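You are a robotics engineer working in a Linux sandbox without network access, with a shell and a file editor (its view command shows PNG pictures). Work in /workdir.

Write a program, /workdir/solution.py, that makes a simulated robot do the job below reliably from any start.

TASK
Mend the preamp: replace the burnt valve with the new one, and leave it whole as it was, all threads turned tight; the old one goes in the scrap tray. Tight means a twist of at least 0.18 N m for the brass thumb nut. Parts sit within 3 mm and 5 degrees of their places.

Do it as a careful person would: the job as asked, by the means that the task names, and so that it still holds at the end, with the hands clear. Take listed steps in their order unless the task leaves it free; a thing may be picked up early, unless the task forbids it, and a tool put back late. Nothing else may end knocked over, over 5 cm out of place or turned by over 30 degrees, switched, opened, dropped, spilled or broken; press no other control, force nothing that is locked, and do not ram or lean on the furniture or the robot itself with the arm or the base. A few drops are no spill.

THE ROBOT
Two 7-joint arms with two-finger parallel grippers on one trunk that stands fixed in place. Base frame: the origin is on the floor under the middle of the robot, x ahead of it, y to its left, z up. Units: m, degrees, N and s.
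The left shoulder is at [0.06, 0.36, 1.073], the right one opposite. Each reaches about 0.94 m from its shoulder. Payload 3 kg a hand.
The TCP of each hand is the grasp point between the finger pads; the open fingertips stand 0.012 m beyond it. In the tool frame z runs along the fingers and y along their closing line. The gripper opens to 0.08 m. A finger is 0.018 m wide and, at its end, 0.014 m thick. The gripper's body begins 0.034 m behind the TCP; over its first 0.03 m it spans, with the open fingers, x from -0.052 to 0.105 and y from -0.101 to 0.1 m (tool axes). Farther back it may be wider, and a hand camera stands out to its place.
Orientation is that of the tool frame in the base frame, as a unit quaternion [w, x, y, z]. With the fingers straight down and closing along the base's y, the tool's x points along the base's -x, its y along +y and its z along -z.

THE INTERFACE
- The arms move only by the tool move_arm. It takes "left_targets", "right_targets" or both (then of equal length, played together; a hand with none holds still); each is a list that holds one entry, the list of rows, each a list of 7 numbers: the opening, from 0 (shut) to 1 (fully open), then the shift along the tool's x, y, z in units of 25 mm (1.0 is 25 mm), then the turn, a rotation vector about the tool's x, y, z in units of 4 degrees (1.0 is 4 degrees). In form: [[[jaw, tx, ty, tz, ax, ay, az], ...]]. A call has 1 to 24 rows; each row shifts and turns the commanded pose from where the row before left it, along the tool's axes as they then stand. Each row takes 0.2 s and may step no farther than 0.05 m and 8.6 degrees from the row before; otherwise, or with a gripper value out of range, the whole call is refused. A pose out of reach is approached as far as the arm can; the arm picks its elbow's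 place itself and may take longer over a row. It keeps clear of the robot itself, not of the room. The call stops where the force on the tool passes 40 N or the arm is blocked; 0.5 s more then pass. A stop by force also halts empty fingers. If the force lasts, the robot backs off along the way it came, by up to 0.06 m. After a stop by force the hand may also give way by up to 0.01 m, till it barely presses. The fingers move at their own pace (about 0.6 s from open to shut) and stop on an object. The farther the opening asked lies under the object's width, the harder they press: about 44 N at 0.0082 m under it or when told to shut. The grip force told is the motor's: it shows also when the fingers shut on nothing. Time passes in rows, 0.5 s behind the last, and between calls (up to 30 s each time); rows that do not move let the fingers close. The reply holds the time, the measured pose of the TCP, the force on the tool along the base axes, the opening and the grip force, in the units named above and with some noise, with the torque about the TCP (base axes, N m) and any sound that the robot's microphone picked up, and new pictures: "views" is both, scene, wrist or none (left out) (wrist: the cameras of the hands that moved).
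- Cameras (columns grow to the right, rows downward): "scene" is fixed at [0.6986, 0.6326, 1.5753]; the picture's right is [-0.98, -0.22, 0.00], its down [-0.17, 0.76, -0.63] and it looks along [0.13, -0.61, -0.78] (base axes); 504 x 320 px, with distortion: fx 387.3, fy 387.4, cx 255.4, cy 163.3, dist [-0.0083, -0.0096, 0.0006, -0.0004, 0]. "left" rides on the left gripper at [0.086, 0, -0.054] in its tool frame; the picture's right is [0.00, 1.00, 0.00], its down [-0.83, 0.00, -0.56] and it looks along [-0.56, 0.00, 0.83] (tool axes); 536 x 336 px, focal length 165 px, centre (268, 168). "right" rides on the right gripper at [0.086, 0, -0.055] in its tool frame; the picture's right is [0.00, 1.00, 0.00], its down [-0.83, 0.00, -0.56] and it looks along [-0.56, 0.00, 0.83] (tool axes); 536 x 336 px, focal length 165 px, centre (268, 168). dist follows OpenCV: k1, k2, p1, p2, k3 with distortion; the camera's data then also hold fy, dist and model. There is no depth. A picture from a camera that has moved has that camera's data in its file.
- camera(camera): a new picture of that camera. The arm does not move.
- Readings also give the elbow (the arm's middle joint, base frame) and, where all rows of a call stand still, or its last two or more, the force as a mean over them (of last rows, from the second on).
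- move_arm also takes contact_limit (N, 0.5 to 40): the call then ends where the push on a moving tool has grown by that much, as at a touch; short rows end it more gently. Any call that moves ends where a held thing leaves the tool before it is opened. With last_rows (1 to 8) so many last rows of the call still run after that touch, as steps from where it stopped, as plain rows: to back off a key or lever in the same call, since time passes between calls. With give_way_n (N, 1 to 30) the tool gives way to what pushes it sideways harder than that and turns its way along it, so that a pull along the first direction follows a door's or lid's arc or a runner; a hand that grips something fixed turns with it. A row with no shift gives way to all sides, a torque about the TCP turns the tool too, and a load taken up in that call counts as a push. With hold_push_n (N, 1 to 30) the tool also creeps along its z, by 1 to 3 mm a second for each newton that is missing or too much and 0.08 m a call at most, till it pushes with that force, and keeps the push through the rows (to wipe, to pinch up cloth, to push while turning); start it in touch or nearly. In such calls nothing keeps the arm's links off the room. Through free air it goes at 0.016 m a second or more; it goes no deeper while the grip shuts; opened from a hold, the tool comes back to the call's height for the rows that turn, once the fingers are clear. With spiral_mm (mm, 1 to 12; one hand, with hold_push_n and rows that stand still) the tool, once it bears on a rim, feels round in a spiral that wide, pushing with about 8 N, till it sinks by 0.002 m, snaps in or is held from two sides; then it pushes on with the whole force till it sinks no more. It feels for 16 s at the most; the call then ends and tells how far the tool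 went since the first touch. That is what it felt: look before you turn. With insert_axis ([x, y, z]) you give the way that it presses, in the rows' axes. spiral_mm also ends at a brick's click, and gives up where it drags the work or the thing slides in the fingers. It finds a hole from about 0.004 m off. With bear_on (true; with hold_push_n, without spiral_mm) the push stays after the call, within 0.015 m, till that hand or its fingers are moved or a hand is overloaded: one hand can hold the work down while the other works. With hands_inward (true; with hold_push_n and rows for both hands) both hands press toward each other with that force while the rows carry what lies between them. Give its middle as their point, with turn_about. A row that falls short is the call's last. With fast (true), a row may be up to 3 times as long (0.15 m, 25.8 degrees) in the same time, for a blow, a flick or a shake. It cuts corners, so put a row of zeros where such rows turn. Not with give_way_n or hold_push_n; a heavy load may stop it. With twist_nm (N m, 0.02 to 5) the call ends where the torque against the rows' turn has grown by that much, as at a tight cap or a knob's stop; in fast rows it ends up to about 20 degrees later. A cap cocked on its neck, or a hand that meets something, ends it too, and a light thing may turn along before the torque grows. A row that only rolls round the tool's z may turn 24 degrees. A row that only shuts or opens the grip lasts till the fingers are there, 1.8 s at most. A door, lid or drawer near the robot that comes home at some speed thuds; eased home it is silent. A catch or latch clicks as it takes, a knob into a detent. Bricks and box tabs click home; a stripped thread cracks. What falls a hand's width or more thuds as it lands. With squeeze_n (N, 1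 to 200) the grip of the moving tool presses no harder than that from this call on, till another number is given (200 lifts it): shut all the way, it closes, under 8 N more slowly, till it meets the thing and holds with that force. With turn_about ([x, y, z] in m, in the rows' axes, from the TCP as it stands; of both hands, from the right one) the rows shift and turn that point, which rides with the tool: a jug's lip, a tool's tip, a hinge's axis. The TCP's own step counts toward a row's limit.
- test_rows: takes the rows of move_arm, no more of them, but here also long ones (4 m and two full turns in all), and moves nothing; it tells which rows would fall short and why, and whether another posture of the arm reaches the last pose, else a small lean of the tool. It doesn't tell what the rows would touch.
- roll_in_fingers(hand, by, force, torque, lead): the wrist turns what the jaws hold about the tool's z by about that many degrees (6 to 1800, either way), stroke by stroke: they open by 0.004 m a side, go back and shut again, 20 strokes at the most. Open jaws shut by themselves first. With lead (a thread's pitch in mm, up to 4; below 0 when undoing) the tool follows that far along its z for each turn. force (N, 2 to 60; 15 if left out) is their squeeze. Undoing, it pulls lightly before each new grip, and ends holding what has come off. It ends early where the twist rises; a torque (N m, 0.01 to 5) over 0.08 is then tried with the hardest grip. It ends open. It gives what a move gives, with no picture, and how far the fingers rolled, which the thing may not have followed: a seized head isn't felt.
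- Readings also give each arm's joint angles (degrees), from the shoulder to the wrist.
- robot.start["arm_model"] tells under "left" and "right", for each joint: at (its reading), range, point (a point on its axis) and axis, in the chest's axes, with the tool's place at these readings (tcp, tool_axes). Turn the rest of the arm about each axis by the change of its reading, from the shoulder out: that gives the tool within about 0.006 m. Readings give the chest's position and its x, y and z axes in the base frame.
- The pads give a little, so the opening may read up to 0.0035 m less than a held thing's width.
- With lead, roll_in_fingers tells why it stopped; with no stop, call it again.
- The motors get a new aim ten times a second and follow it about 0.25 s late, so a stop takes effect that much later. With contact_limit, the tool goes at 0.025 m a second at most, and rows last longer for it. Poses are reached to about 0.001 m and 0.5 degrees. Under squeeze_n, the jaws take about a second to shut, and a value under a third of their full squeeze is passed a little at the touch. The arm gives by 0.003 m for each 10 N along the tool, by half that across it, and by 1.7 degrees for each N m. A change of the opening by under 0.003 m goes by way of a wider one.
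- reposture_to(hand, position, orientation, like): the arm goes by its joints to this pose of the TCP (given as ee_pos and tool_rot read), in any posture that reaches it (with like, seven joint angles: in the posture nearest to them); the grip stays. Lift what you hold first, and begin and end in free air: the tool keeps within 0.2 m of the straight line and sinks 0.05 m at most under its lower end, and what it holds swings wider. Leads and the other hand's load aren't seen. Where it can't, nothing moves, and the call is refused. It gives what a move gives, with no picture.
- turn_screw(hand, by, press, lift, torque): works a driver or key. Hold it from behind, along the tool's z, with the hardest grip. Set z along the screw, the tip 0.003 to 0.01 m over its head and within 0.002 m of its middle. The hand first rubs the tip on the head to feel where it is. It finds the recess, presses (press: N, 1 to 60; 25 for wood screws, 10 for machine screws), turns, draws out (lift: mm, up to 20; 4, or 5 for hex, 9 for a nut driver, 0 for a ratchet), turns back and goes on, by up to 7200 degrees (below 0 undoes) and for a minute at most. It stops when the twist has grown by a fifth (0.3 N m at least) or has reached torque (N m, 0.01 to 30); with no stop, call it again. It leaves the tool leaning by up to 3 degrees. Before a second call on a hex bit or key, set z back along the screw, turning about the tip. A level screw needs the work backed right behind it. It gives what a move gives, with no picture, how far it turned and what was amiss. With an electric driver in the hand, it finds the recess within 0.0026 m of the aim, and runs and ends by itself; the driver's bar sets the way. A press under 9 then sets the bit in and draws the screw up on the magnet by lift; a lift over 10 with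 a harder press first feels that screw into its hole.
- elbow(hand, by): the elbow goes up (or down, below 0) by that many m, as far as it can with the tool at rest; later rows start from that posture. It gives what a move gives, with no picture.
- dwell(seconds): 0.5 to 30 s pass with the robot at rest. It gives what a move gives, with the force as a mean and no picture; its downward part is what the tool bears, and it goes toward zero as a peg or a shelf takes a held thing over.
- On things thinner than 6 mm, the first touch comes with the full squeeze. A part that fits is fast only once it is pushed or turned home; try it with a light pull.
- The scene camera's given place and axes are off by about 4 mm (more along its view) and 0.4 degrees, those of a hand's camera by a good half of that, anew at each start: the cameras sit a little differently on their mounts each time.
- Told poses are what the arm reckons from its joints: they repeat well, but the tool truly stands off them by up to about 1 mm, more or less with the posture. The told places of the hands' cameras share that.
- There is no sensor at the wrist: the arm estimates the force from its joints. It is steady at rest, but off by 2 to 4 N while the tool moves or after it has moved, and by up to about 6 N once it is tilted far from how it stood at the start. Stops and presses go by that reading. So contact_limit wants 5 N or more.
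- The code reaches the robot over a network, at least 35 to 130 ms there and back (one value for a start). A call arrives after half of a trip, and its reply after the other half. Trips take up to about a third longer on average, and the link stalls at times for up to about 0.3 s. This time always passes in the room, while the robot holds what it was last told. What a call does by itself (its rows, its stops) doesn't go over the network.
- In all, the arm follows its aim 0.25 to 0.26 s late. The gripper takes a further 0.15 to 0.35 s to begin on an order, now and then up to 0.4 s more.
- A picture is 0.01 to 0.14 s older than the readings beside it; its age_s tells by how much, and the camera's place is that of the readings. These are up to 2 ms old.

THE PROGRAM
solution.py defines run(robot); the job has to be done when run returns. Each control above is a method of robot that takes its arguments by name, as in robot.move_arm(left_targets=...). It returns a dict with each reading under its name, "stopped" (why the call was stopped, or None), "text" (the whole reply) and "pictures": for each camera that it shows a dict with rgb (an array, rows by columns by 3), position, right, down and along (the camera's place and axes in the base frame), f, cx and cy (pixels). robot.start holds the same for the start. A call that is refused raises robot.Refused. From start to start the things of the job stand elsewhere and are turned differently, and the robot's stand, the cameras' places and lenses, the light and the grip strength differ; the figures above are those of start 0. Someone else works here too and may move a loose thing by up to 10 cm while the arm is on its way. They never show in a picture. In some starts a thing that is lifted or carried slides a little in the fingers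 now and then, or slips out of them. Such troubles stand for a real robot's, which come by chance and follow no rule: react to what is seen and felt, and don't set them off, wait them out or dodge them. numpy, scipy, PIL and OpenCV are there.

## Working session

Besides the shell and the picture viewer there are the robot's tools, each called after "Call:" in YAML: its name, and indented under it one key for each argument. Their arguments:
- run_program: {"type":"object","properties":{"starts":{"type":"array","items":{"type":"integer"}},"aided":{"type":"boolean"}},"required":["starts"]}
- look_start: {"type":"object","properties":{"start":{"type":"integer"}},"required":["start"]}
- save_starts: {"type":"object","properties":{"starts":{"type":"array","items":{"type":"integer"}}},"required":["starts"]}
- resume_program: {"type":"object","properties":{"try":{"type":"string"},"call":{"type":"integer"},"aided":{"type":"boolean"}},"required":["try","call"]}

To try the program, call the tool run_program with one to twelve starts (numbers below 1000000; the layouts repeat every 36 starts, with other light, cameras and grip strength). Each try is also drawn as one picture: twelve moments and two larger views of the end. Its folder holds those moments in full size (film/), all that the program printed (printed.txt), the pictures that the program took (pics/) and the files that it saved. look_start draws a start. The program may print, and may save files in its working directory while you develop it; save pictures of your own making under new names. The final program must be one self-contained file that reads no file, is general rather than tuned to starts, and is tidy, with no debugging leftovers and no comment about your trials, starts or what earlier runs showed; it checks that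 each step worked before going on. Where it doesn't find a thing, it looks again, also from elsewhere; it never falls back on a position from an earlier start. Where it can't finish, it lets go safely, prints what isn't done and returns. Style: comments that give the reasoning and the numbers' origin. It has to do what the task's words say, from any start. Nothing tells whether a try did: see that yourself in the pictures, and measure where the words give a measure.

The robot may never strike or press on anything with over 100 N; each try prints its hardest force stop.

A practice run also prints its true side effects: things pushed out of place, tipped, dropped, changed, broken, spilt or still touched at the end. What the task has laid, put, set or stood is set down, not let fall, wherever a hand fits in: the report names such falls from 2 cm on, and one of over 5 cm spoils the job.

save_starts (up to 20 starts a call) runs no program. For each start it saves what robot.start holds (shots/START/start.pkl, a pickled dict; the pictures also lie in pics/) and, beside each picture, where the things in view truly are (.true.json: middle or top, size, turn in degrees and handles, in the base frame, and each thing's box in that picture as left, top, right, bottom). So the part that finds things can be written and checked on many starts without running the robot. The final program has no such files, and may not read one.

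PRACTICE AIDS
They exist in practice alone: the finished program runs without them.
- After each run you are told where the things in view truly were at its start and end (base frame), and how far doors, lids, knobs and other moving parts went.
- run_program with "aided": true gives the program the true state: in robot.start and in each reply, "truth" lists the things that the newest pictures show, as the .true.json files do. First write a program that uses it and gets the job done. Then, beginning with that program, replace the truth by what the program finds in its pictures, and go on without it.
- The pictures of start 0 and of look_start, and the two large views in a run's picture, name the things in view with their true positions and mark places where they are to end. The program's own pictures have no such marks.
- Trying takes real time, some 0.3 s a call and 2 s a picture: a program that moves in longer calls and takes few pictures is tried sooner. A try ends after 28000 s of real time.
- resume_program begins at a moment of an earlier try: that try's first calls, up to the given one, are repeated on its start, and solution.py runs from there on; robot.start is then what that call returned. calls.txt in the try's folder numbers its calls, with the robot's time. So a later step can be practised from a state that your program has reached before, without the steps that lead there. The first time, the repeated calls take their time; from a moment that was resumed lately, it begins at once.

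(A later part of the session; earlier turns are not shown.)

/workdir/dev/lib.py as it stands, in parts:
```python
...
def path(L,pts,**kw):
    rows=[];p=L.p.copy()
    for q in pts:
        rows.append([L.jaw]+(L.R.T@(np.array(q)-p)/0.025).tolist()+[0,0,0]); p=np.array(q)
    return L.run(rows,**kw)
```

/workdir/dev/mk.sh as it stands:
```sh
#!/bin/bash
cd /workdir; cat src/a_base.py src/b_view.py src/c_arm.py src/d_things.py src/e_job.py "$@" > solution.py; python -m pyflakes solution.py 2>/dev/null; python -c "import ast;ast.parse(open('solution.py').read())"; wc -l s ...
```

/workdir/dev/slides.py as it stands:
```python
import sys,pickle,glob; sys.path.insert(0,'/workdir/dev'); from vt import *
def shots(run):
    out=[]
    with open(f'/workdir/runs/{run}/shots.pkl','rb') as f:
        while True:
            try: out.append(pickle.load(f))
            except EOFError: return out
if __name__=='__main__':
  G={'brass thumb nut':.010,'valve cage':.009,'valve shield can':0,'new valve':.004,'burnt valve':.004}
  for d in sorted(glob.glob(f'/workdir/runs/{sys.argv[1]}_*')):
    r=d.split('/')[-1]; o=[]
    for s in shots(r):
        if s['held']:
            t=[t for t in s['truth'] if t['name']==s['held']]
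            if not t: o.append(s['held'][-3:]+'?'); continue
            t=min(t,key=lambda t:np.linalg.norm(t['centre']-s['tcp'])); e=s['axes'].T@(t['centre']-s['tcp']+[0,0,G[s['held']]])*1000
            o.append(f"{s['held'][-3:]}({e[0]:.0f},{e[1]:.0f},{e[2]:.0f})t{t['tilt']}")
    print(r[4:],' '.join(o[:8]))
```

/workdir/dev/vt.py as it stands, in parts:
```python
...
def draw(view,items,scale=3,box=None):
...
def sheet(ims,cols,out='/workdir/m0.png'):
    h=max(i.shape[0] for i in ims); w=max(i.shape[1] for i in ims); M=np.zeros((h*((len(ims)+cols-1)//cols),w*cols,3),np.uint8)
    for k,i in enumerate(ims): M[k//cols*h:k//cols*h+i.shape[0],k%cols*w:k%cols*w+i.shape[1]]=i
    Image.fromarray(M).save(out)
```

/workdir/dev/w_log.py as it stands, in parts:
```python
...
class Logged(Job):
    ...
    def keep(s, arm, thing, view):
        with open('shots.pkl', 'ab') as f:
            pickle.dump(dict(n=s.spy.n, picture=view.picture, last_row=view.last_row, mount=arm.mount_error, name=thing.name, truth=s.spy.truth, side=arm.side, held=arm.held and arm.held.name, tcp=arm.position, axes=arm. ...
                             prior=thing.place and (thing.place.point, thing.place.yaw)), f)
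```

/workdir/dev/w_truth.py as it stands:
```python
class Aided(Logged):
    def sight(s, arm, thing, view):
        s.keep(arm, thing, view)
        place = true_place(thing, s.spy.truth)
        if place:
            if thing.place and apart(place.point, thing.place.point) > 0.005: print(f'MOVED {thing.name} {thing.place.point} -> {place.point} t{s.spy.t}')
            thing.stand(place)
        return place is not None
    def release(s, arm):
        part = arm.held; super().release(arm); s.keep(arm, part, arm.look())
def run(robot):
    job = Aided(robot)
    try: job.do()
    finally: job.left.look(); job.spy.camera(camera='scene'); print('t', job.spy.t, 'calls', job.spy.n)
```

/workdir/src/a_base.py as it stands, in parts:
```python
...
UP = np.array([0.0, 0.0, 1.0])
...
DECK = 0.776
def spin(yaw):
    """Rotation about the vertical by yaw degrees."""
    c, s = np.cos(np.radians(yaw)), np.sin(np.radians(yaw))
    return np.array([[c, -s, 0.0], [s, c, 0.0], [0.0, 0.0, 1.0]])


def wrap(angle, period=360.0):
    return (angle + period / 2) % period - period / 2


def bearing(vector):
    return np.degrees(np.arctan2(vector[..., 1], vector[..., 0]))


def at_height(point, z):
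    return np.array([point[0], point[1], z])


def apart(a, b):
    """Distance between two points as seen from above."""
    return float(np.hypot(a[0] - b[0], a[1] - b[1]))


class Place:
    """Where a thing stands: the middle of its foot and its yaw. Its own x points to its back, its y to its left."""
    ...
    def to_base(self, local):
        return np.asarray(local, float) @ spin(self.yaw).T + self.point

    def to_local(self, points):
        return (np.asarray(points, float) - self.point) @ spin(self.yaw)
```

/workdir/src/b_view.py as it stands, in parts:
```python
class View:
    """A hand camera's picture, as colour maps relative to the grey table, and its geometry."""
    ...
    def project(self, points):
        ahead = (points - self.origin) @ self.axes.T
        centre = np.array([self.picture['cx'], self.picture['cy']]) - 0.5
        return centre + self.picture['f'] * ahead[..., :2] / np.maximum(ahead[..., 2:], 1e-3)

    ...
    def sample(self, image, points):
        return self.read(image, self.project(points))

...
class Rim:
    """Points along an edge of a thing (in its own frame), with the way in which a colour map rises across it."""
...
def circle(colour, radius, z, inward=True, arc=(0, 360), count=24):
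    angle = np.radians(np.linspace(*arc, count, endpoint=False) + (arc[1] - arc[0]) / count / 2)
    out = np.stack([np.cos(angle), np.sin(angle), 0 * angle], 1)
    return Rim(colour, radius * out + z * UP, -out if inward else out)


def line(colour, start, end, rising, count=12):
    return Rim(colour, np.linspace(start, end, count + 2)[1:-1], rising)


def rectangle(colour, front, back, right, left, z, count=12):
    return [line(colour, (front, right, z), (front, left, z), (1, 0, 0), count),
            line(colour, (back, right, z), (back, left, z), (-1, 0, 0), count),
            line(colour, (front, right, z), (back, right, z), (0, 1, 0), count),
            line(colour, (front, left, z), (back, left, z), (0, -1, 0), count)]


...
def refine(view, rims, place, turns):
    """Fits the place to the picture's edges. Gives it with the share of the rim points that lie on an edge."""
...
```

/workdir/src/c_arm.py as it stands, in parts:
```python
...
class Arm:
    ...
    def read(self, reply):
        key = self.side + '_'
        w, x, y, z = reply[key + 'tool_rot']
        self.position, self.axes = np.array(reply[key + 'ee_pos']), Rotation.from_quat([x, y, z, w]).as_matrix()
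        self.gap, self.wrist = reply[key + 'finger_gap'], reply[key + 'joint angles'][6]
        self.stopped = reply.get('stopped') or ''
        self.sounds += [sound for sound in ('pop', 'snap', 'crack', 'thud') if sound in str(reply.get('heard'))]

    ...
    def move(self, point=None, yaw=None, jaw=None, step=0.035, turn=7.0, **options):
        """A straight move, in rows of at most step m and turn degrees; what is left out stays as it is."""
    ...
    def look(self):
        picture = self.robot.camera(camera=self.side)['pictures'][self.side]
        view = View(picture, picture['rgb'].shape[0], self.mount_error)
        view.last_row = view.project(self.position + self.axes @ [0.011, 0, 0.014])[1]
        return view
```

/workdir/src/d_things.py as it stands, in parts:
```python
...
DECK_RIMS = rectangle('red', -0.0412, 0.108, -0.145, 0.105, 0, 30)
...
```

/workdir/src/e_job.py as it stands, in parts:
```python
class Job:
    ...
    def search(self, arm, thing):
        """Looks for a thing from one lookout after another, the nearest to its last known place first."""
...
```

```bash
cd /workdir; python - <<'E' 2>&1 | head -120
import sys; sys.path.insert(0,'dev')
from slides import *
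S=shots('021_start22')
for i,s in enumerate(S):
    print(i,s['n'],s['name'],s['side'],s['held'],s['tcp'],round(s['jaw'],3))
print(S[0]['truth'])
E
```

```text
0 5 preamp left None [0.6794 0.1302 1.0004] 0.08
1 5 spare valve tray left None [0.6794 0.1302 1.0004] 0.08
2 5 scrap tray left None [0.6794 0.1302 1.0004] 0.08
3 7 preamp left None [0.7904 0.1293 0.9007] 0.08
4 18 preamp left None [0.791  0.1289 0.9004] 0.037
5 62 brass thumb nut left None [0.6199 0.2755 0.7389] 0.05
6 65 preamp left None [0.791  0.1291 0.8989] 0.036
7 109 brass thumb nut left None [0.6199 0.375  0.7384] 0.05
8 112 preamp left None [0.7881 0.1314 0.8993] 0.08
9 123 valve cage left None [0.6204 0.1251 0.7635] 0.08
10 126 preamp left None [0.7857 0.134  0.8998] 0.059
11 137 valve shield can left None [0.6699 0.4502 0.7486] 0.059
12 140 preamp left None [0.7861 0.1346 0.8998] 0.047
13 151 burnt valve left None [ 0.6201 -0.0498  0.7488] 0.047
14 155 burnt valve right None [ 0.6213 -0.0519  0.8197] 0.047
15 162 scrap tray right burnt valve [ 0.7781 -0.1684  0.8594] 0.021
16 168 burnt valve right None [ 0.8185 -0.1702  0.7527] 0.047
17 172 spare valve tray left None [0.7966 0.3303 0.8243] 0.047
18 179 preamp left new valve [0.7849 0.1331 0.9012] 0.021
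19 185 new valve left None [0.7849 0.1343 0.8073] 0.047
20 189 valve shield can left None [0.6706 0.4508 0.8187] 0.059
21 196 preamp left valve shield can [0.7861 0.1344 0.8998] 0.033
22 202 valve shield can left None [0.7865 0.133  0.8024] 0.059
23 206 valve cage left None [0.6198 0.1254 0.8293] 0.08
24 213 preamp left valve cage [0.7868 0.1325 0.8955] 0.054
25 219 valve cage left None [0.7853 0.1338 0.8156] 0.08
26 223 brass thumb nut left None [0.6206 0.2752 0.8089] 0.05
27 230 preamp left brass thumb nut [0.7873 0.133  0.8999] 0.024
28 279 brass thumb nut left None [0.6186 0.3735 0.8078] 0.05
29 281 brass thumb nut left None [0.6063 0.3569 0.8081] 0.05
30 283 brass thumb nut left None [0.5721 0.3062 0.8079] 0.05
31 290 preamp left brass thumb nut [0.7871 0.1338 0.9008] 0.024
[{'name': 'preamp', 'centre': [0.815, 0.098, 0.777], 'size': [0.25, 0.15, 0.114], 'yaw': -111.0, 'tilt': 0, 'foot_top_z': [0.72, 0.834]}, {'name': 'valve cage', 'centre': [0.79, 0.129, 0.811], 'size': [0.164, 0.052, 0.07], 'yaw': -111.0, 'tilt': 0, 'foot_top_z': [0.776, 0.846]}, {'name': 'new valve', 'centre': [0.798, 0.331, 0.75], 'size': [0.022, 0.022, 0.05], 'yaw': -90.0, 'tilt': 0, 'foot_top_z': [0.725, 0.775]}, {'name': 'valve shield can', 'centre': [0.79, 0.129, 0.807], 'size': [0.033, 0.033, 0.058], 'yaw': -111.0, 'tilt': 0, 'foot_top_z': [0.778, 0.836]}, {'name': 'brass thumb nut', 'centre': [0.814, 0.191, 0.787], 'size': [0.026, 0.026, 0.016], 'yaw': -111.0, 'tilt': 0, 'foot_top_z': [0.779, 0.795]}, {'name': 'brass thumb nut', 'centre': [0.767, 0.068, 0.787], 'size': [0.026, 0.026, 0.016], 'yaw': -111.0, 'tilt': 0, 'foot_top_z': [0.779, 0.795]}, {'name': 'scrap tray', 'top': [0.818, -0.168, 0.724], 'size': [0.124, 0.094], 'yaw': -81.0}, {'name': 'preamp bass knob', 'centre': [0.725, 0.093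, 0.747], 'handles': [[0.724, 0.093, 0.747]], 'moves': 'turns', 'axis': [0.94, -0.35, 0.0], 'pivot': [0.731, 0.09, 0.747], 'now': 65.0, 'shut_open': [0.0, 300.0]}, {'name': 'preamp gain knob', 'centre': [0.741, 0.135, 0.747], 'handles': [[0.74, 0.135, 0.747]], 'moves': 'turns', 'axis': [0.94, -0.35, 0.0], 'pivot': [0.747, 0.132, 0.747], 'now': 47.0, 'shut_open': [0.0, 300.0]}, {'name': 'preamp level knob', 'centre': [0.709, 0.05, 0.747], 'handles': [[0.708, 0.051, 0.747]], 'moves': 'turns', 'axis': [0.94, -0.35, 0.0], 'pivot': [0.716, 0.048, 0.747], 'now': 83.0, 'shut_open': [0.0, 300.0]}, {'name': 'spare valve tray', 'centre': [0.798, 0.331, 0.729], 'size': [0.1, 0.1, 0.019], 'yaw': -90.0, 'tilt': 0, 'foot_top_z': [0.72, 0.739]}, {'name': 'scrap tray', 'centre': [0.818, -0.168, 0.734], 'size': [0.13, 0.1, 0.028], 'yaw': -81.0, 'tilt': 0, 'foot_top_z': [0.72, 0.748]}]
```

View /workdir/start0/pics/000_scene.png

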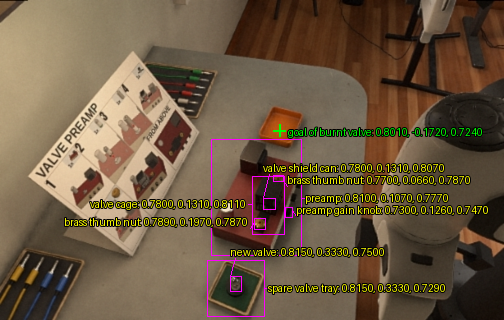

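```bash
cd /workdir; cat > dev/sh1.py <<'E'
import sys; sys.path.insert(0,'/workdir/dev')
from slides import *
RUNS=[d.split('/')[-2] for d in sorted(glob.glob('/workdir/runs/*/shots.pkl'))]
def allshots(pat=''):
    import re
    for r in RUNS:
        if re.search(pat,r):
            for i,s in enumerate(shots(r)):
                s['run']=r; s['i']=i; yield s
E
python - <<'E'
import sys; sys.path.insert(0,'dev')
from sh1 import *
import cv2
ims=[s['picture']['rgb'][::-1,::-1] for s in allshots('021') if s['i']==0]
sheet(ims[:6],3)
E
```

```text
(no output)
```

View /workdir/m0.png

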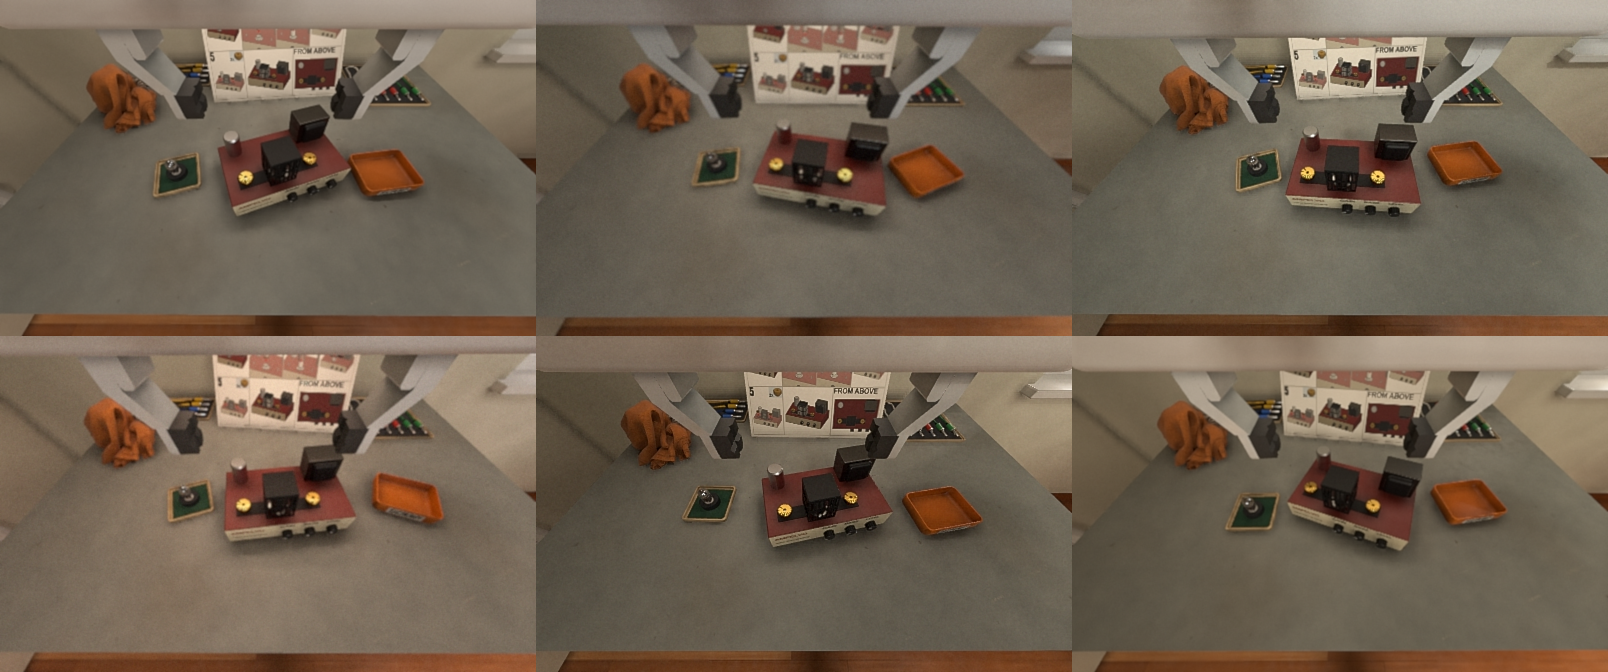

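```bash
cd /workdir; cat >> dev/sh1.py <<'E'
exec(open('/workdir/src/a_base.py').read()); exec(open('/workdir/src/b_view.py').read()); exec(open('/workdir/src/c_arm.py').read()); exec(open('/workdir/src/d_things.py').read())
def tru(s,name=None):
    name=name or s['name']
    f=[t for t in s['truth'] if t['name']==name and 'centre' in t]
    if not f: return None
    ref=s['prior'][0] if s['prior'] is not None else s['tcp']
    return min(f,key=lambda t:apart(t['centre'],ref))
def mkview(s): return View(s['picture'],s['last_row'],s['mount'])
def crop(v,p,half,scale,img=None):
    u=v.project(np.array(p)); im=Image.fromarray(v.picture['rgb'] if img is None else img).crop((int(u[0])-half,int(u[1])-half,int(u[0])+half,int(u[1])+half)).resize((2*half*scale,)*2,Image.BICUBIC)
    return np.array(im.convert('RGB'))[::-1,::-1]
E
python - <<'E'
import sys; sys.path.insert(0,'dev')
from sh1 import *
rows={}
for s in allshots('021_start(18|22|3|33|17)$'):
    t=tru(s)
    if t is None or s['name']=='preamp' or s['i']<3: continue
    if s['tcp'][2]-t['centre'][2]<0.04: continue
    rows.setdefault(s['name'],{}).setdefault(s['run'],s)
ims=[]
for name,d in rows.items():
    L=list(d.values())[:4]
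    print(name,[s['run'] for s in L])
    if name in('brass thumb nut','valve shield can','burnt valve'):
        ims+= [crop(mkview(s),tru(s)['centre'],45,4) for s in L]+[np.zeros((360,360,3),np.uint8)]*(4-len(L))
sheet(ims,4)
ims=[]
for name,d in rows.items():
    L=list(d.values())[:4]
    if name not in('brass thumb nut','valve shield can','burnt valve'):
        ims+= [crop(mkview(s),tru(s)['centre'],90 if name!='valve cage' else 135,2) if name!='valve cage' else cv2.resize(crop(mkview(s),tru(s)['centre'],120,2),(360,360)) for s in L]+[np.zeros((360,360,3),np.uint8)]*(4-len(L))
sheet(ims,4,'/workdir/m1.png')
E
```

```text
burnt valve ['021_start17', '021_start18', '021_start22', '021_start3']
scrap tray ['021_start17', '021_start18', '021_start22', '021_start3']
spare valve tray ['021_start17', '021_start18', '021_start22', '021_start3']
valve shield can ['021_start17', '021_start18', '021_start22', '021_start3']
valve cage ['021_start17', '021_start18', '021_start22', '021_start3']
brass thumb nut ['021_start17', '021_start18', '021_start22', '021_start3']
```

View /workdir/m0.png

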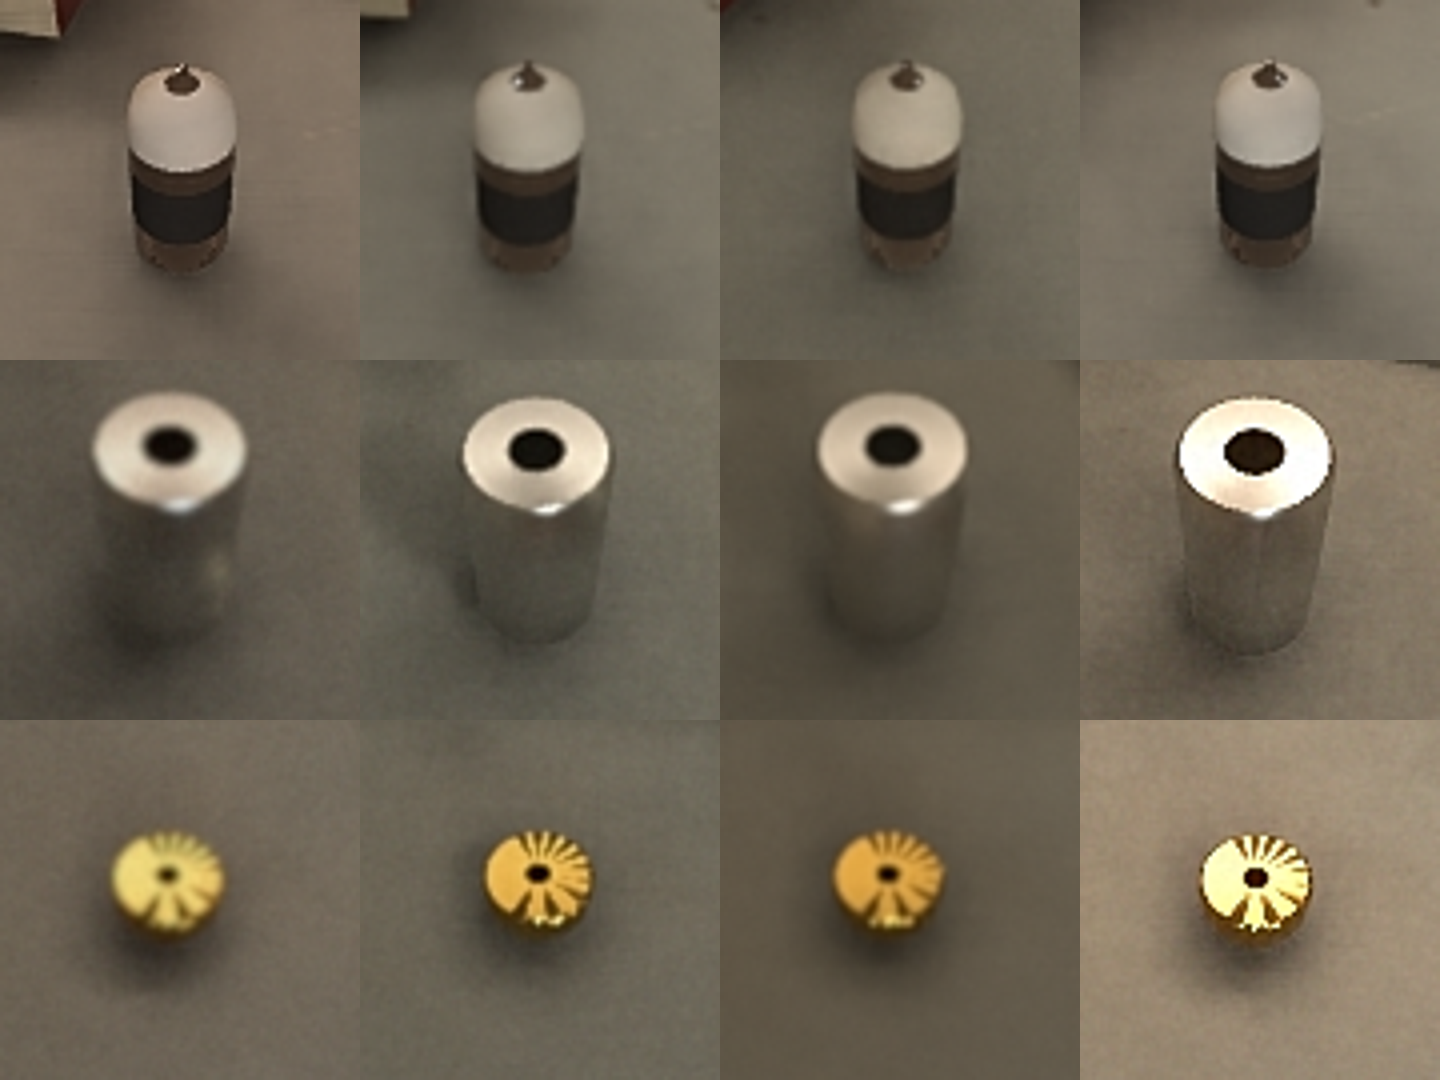

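View /workdir/m1.png

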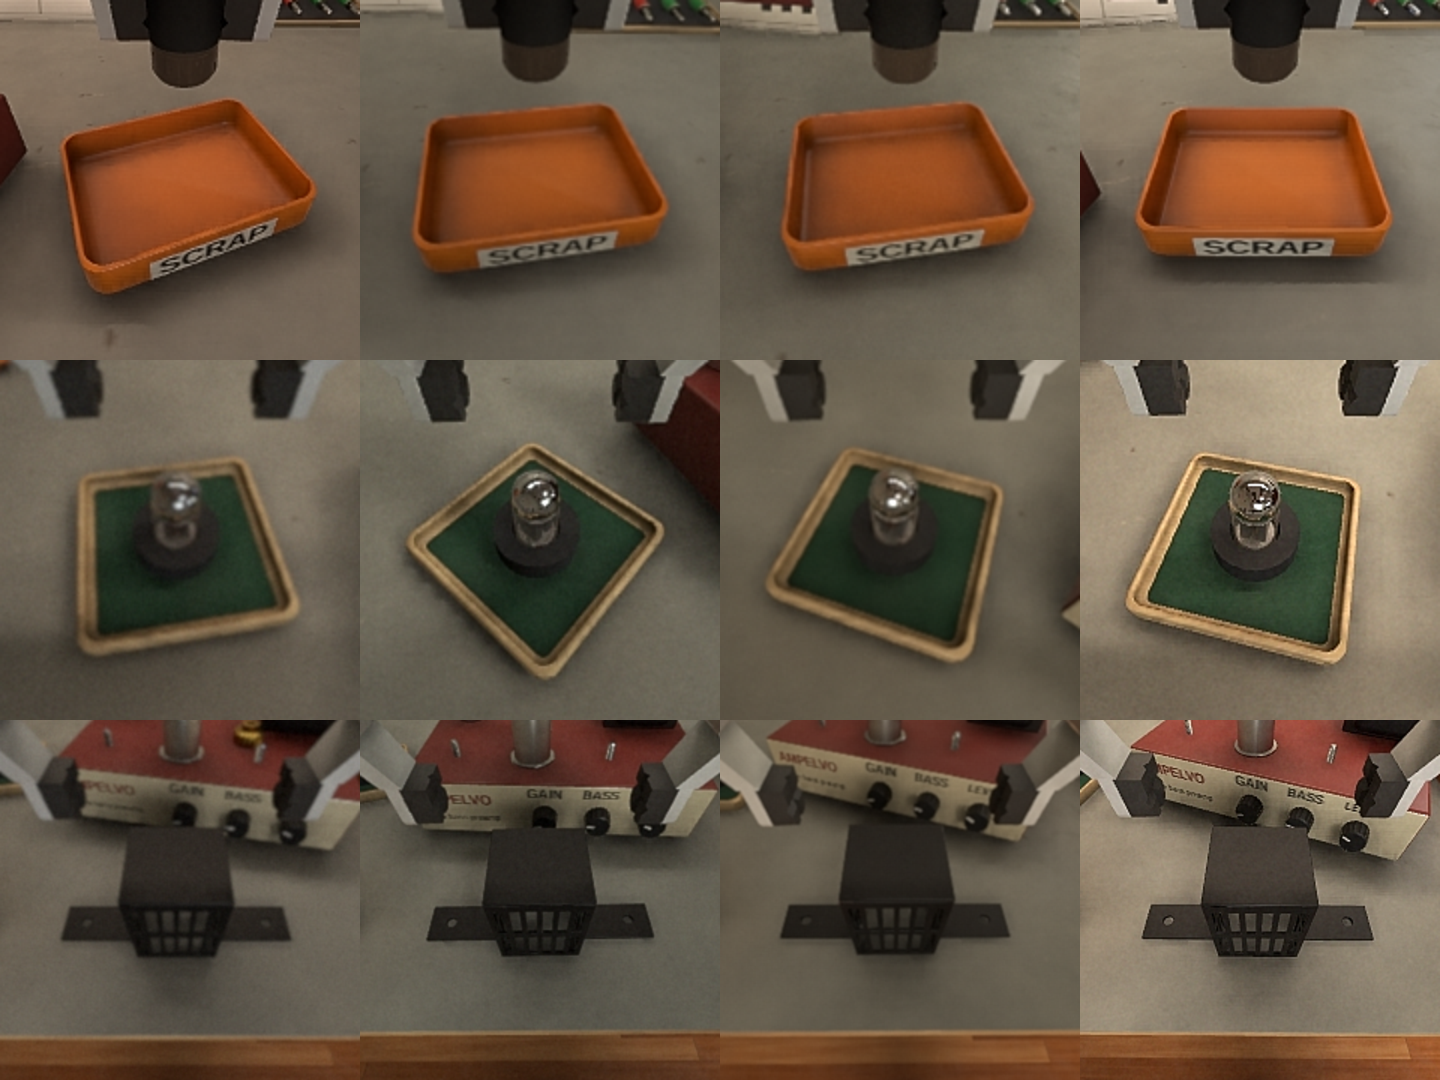

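```bash
cd /workdir; cat > dev/r1.py <<'E'
import sys; sys.path.insert(0,'/workdir/dev')
from sh1 import *
def tplace(s,name=None):
    name=name or s['name']; t=tru(s,name)
    if t is None: return None
    c=np.array(t['centre']); yaw=t['yaw']+90
    if name=='preamp': return Place(at_height(c-spin(yaw)@[0.033,-0.02,0],DECK),wrap(yaw))
    return Place(at_height(c,t['foot_top_z'][0]),wrap(yaw))
if __name__=='__main__':
  # mean profiles along local lines
  def prof(name,pts,colours,round_=False):
    out={c:[] for c in colours}
    for s in allshots('02[13]'):
        if s['name']!=name or s['i']<3 or s['side']!='left' and name!='burnt valve' and name!='scrap tray': continue
        p=tplace(s)
        if p is None or s['tcp'][2]-p.point[2]<0.07: continue
        v=mkview(s)
        if round_: p.yaw=bearing(p.point-v.origin)
        for c in colours: out[c].append(v.sample(v.maps[c],p.to_base(pts)))
    for c in colours: print(name,c,len(out[c]),'\n',np.round(np.median(out[c],0),1))
  L=lambda a,b,n: np.linspace(a,b,n)
  print('valve near side z 0..50 step2'); prof('burnt valve',L((-.0105,0,0),(-.0105,0,.05),26),['dark'],True)
  print('valve across at z .02, -16..16 step 1'); prof('burnt valve',L((0,-.016,.016),(0,.016,.016),33),['dark'],True)
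  print('valve across at z .036, -16..16 step 1'); prof('burnt valve',L((0,-.016,.038),(0,.016,.038),33),['dark'],True)
  print('can top across -22..22'); prof('valve shield can',L((0,-.022,.058),(0,.022,.058),45),['dark'],True); prof('valve shield can',L((-.022,0,.058),(.022,0,.058),45),['dark'],True)
  print('nut top across -18..18'); prof('brass thumb nut',L((0,-.018,.016),(0,.018,.016),37),['dark','brass'],True); prof('brass thumb nut',L((-.022,0,.016),(.018,0,.016),41),['dark','brass'],True)
E
python dev/r1.py
```

```text
valve near side z 0..50 step2
burnt valve dark 7 
 [ 0.8  0.9  0.9  1.   1.1  1.1  1.2  1.2  1.4  1.5  1.5  1.5  1.5  1.5  1.5  1.4  1.2  1.2  1.1 -0.3 -0.6 -0.7 -0.7 -0.7 -0.7 -0.7]
valve across at z .02, -16..16 step 1
burnt valve dark 7 
 [0.1 0.1 0.2 0.2 0.2 0.7 1.4 1.4 1.5 1.5 1.4 1.5 1.5 1.4 1.4 1.4 1.5 1.5 1.5 1.5 1.5 1.5 1.5 1.5 1.6 1.6 1.5 1.  0.4 0.3 0.4 0.3 0.3]
valve across at z .036, -16..16 step 1
burnt valve dark 7 
 [ 0.   0.   0.  -0.   0.  -0.2 -0.5 -0.6 -0.7 -0.7 -0.7 -0.7 -0.7 -0.8 -0.8 -0.7 -0.7 -0.7 -0.7 -0.6 -0.6 -0.6 -0.5 -0.5 -0.4 -0.2  0.   0.1  0.2  0.2  0.1  0.2  0.2]
can top across -22..22
valve shield can dark 7 
 [-0.3 -0.3 -0.2 -0.2 -0.2 -0.2 -0.2 -0.2 -0.7 -2.1 -2.8 -2.8 -2.8 -2.8 -2.8 -2.8 -2.6 -1.2  0.6  1.5  1.5  1.6  1.6  1.6  1.6  1.6  1.6  1.4  0.3 -1.7 -2.6 -2.7 -2.7 -2.7 -2.7 -2.7 -2.7 -1.6 -0.1
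  0.1  0.1  0.1  0.1  0.1  0.1]
valve shield can dark 7 
 [ 0.6  0.5  0.5  0.5  0.5  0.5 -0.  -0.9 -2.1 -2.1 -1.6 -1.6 -1.6 -1.6 -1.7 -1.8 -1.6 -1.5 -0.2  1.1  1.5  1.6  1.6  1.6  1.6  1.7  1.6  1.5  0.8 -1.1 -2.1 -2.2 -2.3 -2.2 -2.1 -2.  -1.8 -1.6 -0.9
 -0.5 -0.2 -0.2 -0.2 -0.2 -0.2]
nut top across -18..18
brass thumb nut dark 22 
 [ 0.1  0.1  0.1  0.2  0.2  0.3  0.1 -0.9 -1.2 -1.3 -1.4 -1.5 -1.6 -1.6 -1.5 -1.3 -0.3  0.6  1.4  1.6  1.2  0.4 -0.9 -1.5 -1.6 -1.6 -1.6 -1.6 -1.6 -1.5 -1.3 -0.6  0.3  0.4  0.4  0.4  0.3]
brass thumb nut brass 22 
 [0.  0.  0.  0.  0.2 0.6 1.4 2.3 2.9 3.2 3.4 3.5 3.5 3.5 3.3 3.1 2.6 1.8 0.9 0.7 1.3 2.1 2.7 3.2 3.4 3.5 3.4 3.4 3.4 3.1 2.9 2.3 1.4 0.6 0.1 0.  0. ]
brass thumb nut dark 22 
 [ 0.8  0.9  1.   1.   1.   1.1  1.1  1.1  0.9  0.4  0.  -0.3 -0.2 -0.2 -0.4 -0.6 -0.8 -1.  -1.2 -1.  -0.5  0.6  1.4  1.3  1.3  0.5 -0.6 -1.3 -1.5 -1.3 -1.3 -1.3 -1.1 -0.9 -0.8 -0.5 -0.   0.1  0.1
  0.1  0.1]
brass thumb nut brass 22 
 [0.  0.1 0.1 0.1 0.2 0.5 0.8 1.2 1.4 1.7 1.9 2.2 2.4 2.6 2.7 2.9 3.  3.  2.9 2.8 2.5 1.8 0.9 1.2 1.2 1.7 2.3 2.8 3.1 3.2 3.3 3.1 2.9 2.7 2.3 1.7 1.1 0.6 0.2 0.1 0. ]
```

```bash
cd /workdir; cat > dev/r2.py <<'E'
import sys; sys.path.insert(0,'/workdir/dev')
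from r1 import *
RIMS={
 'preamp':(DECK_RIMS,1),
 'brass thumb nut':([circle('brass',.0128,.016,arc=(-130,130)),circle('dark',.003,.016,count=12)],0),
 'valve shield can':([circle('dark',.0055,.058),circle('dark',.015,.058,inward=False)],0),
 'burnt valve':([circle('dark',.0105,.037,arc=(110,250),count=12),],0),
 'valve cage':([],1),
 'spare valve tray':(rectangle('green',-.043,.043,-.043,.043,.005),1),
 'scrap tray':(rectangle('orange',-.05,.05,-.065,.065,.028),1),
}
def arc_rim(colour,r,z,arc,rising,count=12):
    c=circle(colour,r,z,arc=arc,count=count); return Rim(colour,c.points,rising)
RIMS['burnt valve']=([arc_rim('dark',.0105,.0372,(110,250),-UP,16),line('dark',(0,.011,.008),(0,.011,.028),(0,-1,0),10),line('dark',(0,-.011,.008),(0,-.011,.028),(0,1,0),10),
   line('dark',(0,.011,.034),(0,.010,.044),(0,1,0),5),line('dark',(0,-.011,.034),(0,-.010,.044),(0,-1,0),5)],0)
cage=[line('dark',(-.027,s*.027,.07),(.027,s*.027,.07),(0,-s,0),8) for s in(1,-1)]
for s in (1,-1):
    cage+=[line('dark',(-.014,s*.03,.001),(-.014,s*.082,.001),(1,0,0),10),line('dark',(.014,s*.045,.002),(.014,s*.082,.002),(-1,0,0),8),line('dark',(-.014,s*.082,.002),(.014,s*.082,.002),(0,-s,0),6)]
RIMS['valve cage']=(cage,1)
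if __name__=='__main__':
  for name in sys.argv[1:]:
    rims,turns=RIMS[name]; ims=[]; print(name)
    for s in allshots('02[13]'):
        if s['name']!=name: continue
        p=tplace(s)
        if p is None or s['tcp'][2]-p.point[2]<0.07: continue
        v=mkview(s)
        if not turns: p.yaw=bearing(p.point-v.origin)
        q,sc=refine(v,rims,p,turns)
        print(f"{s['run'][4:]:8} {s['i']:2} {str(s['held'])[-5:]:5} cal{int(s['mount'].any())} d{np.round(p.to_local(q.point)[:2]*1000,1)} y{q.yaw-p.yaw:.1f} sc{sc:.2f}")
        ims.append(draw(v,[(rims,q)],3,(400,330)))
    sheet(ims[:12],4)
E
python dev/r2.py 'valve shield can' 'burnt valve' 'valve cage' | cut -c1-70
```

```text
valve shield can
start14  20 None  cal1 d[0.2 0.7] y0.0 sc0.98
start17  19 None  cal1 d[0.9 1.5] y0.0 sc0.98
start18  20 None  cal1 d[ 1.6 -0.1] y0.0 sc1.00
start19  21 None  cal1 d[ 3.9 -0.7] y0.0 sc0.98
start20  21 None  cal1 d[1.1 1.1] y0.0 sc1.00
start22  20 None  cal1 d[2.2 1.4] y0.0 sc0.98
start3   20 None  cal1 d[0.2 0.8] y0.0 sc1.00
burnt valve
start14  14 None  cal0 d[-1.5  0. ] y0.0 sc0.98
start17  13 None  cal0 d[ 0.3 -1.1] y0.0 sc1.00
start18  14 None  cal0 d[0.3 1.8] y0.0 sc1.00
start19  15 None  cal0 d[-0.1 -0. ] y0.0 sc0.96
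start20  15 None  cal0 d[-1.9  1. ] y0.0 sc1.00
start22  14 None  cal0 d[ 1.8 -2.3] y0.0 sc1.00
start3   14 None  cal0 d[ 2.1 -2.2] y0.0 sc0.98
valve cage
start14  23 None  cal1 d[-0.3  0.7] y-0.1 sc0.92
start17  22 None  cal1 d[-0.6  1.7] y0.2 sc0.84
start18  23 None  cal1 d[ 0.8 -0.5] y0.3 sc0.85
start19  24 None  cal1 d[ 1. -1.] y0.1 sc0.90
start20  24 None  cal1 d[0.6 1. ] y0.2 sc0.88
start22  23 None  cal1 d[2.3 1.5] y0.3 sc0.92
start3   23 None  cal1 d[0.4 0.5] y-0.1 sc0.84
```

```bash
cd /workdir; python dev/r2.py 'brass thumb nut' 'spare valve tray' 'scrap tray' | cut -c1-70 | awk '{printf "%s%s", $0, (NR%2?"  |  ":"\n")}'
```

```text
brass thumb nut  |  start14  26 None  cal1 d[-0.6  0.8] y0.0 sc1.00
start14  28 None  cal1 d[0.1 1.4] y0.0 sc1.00  |  start14  29 None  cal1 d[-0.3  1.3] y0.0 sc1.00
start14  34 None  cal1 d[-0.5  1. ] y0.0 sc1.00  |  start14  39 None  cal1 d[-0.1  0.6] y0.0 sc1.00
start17  25 None  cal1 d[0.  2.2] y0.0 sc0.97  |  start18  26 None  cal1 d[ 1.  -0.2] y0.0 sc1.00
start18  28 None  cal1 d[1.  0.3] y0.0 sc1.00  |  start19  27 None  cal1 d[ 2.3 -0.7] y0.0 sc0.97
start19  32 None  cal1 d[ 2.1 -0.8] y0.0 sc1.00  |  start19  37 None  cal1 d[ 1.6 -0.3] y0.0 sc1.00
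start19  42 None  cal1 d[ 1.7 -0.3] y0.0 sc1.00  |  start20  27 None  cal1 d[0.2 0.9] y0.0 sc1.00
start20  32 None  cal1 d[0.7 1.2] y0.0 sc0.97  |  start20  37 None  cal1 d[0.6 1. ] y0.0 sc1.00
start20  42 None  cal1 d[1.  1.1] y0.0 sc1.00  |  start22  26 None  cal1 d[1.  1.7] y0.0 sc0.94
start22  28 None  cal1 d[-0.9 -0.7] y0.0 sc0.00  |  start22  29 None  cal1 d[0.7 2. ] y0.0 sc0.94
start22  30 None  cal1 d[2.  1.5] y0.0 sc1.00  |  start3   26 None  cal1 d[0.5 0.5] y0.0 sc0.89
start3   28 None  cal1 d[0.4 0.6] y0.0 sc0.83  |  spare valve tray
start14   1 None  cal0 d[7.2 3.1] y0.4 sc0.46  |  start14  17 None  cal1 d[ 1.3 -0.1] y-0.1 sc0.50
start17   1 None  cal0 d[ 7.3 -2. ] y0.5 sc0.44  |  start17  16 None  cal1 d[ 0.9 -0.1] y0.2 sc0.50
start18   1 None  cal0 d[4.  0.9] y0.4 sc0.46  |  start18  17 None  cal1 d[ 1.3 -0.8] y0.1 sc0.77
start19   1 None  cal0 d[2.8 3.2] y0.2 sc0.40  |  start19  18 None  cal1 d[ 1.6 -2.6] y-0.6 sc0.50
start20   1 None  cal0 d[6.1 5. ] y0.5 sc0.46  |  start20  18 None  cal1 d[1.8 1.8] y0.4 sc0.75
start22   1 None  cal0 d[5.6 4.2] y0.5 sc0.46  |  start22  17 None  cal1 d[1.9 0.8] y0.4 sc0.50
start3    1 None  cal0 d[2.1 4. ] y0.8 sc0.48  |  start3   17 None  cal1 d[0.3 1.3] y0.2 sc0.62
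start33   1 None  cal0 d[4.  2.1] y-0.5 sc0.46  |  start14   1 None  cal0 d[7.  3.3] y0.2 sc0.46
start19   1 None  cal0 d[1.6 3.3] y0.3 sc0.40  |  start20   1 None  cal0 d[6.  5.2] y0.2 sc0.46
scrap tray  |  start14   2 None  cal0 d[-1.4  1.6] y0.3 sc0.92
start14  15 valve cal0 d[-3.4  0. ] y0.3 sc0.81  |  start17   2 None  cal0 d[-0.5  5.8] y0.1 sc0.88
start17  14 valve cal0 d[-3.2 -1.4] y0.3 sc0.73  |  start18   2 None  cal0 d[-0.4  1.2] y0.4 sc0.88
start18  15 valve cal0 d[-2.   3.5] y-0.1 sc0.40  |  start19   2 None  cal0 d[9.3 2.3] y-1.1 sc0.60
start19  16 valve cal0 d[ 0.9 -0.8] y0.1 sc0.60  |  start20   2 None  cal0 d[-0.6  3.9] y0.3 sc0.85
start20  16 valve cal0 d[-1.2  2. ] y0.7 sc0.73  |  start22   2 None  cal0 d[0.4 3.8] y0.1 sc0.77
start22  15 valve cal0 d[-1.1 -1.8] y-0.5 sc0.60  |  start3    2 None  cal0 d[-2.9 -0.6] y0.3 sc0.77
start3   15 valve cal0 d[-0.1 -1. ] y-0.0 sc0.40  |  start33   2 None  cal0 d[-2.  -2.6] y0.7 sc0.75
start14   2 None  cal0 d[-1.4  2. ] y-0.2 sc0.90  |  start19   2 None  cal0 d[8.2 3.5] y-0.3 sc0.62
start20   2 None  cal0 d[-0.4  3.4] y-0.0 sc0.79  |  
```

```bash
cd /workdir; cat > dev/x3.py <<'E'


def run(robot):
    job = Aided(robot); arm = job.left
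    job.right.move(job.right.rest, 0)
    arm.move((0.68, 0.13, 1.0), 0, 0.08)
    job.sight(arm, job.preamp, arm.look())
    p = job.preamp.place
    for x, y, z, t in [(0,0,.9,0),(0,0,.94,60),(0,0,.94,0),(0,0,.94,-90),(0,0,.94,-150),(0,0,.88,-150),(0,0,.88,-90),(0,0,.88,0),(0,-.1,.88,0),(0,.07,.88,0),(.08,0,.88,0),(-.05,0,.88,0),(0,0,1.02,0)]:
        arm.move(at_height(p.to_base((x, y, 0)), z), p.yaw + t)
        job.keep(arm, job.preamp, arm.look())
E
dev/mk.sh dev/w_log.py dev/w_truth.py dev/x3.py
```

```text
792 solution.py
```

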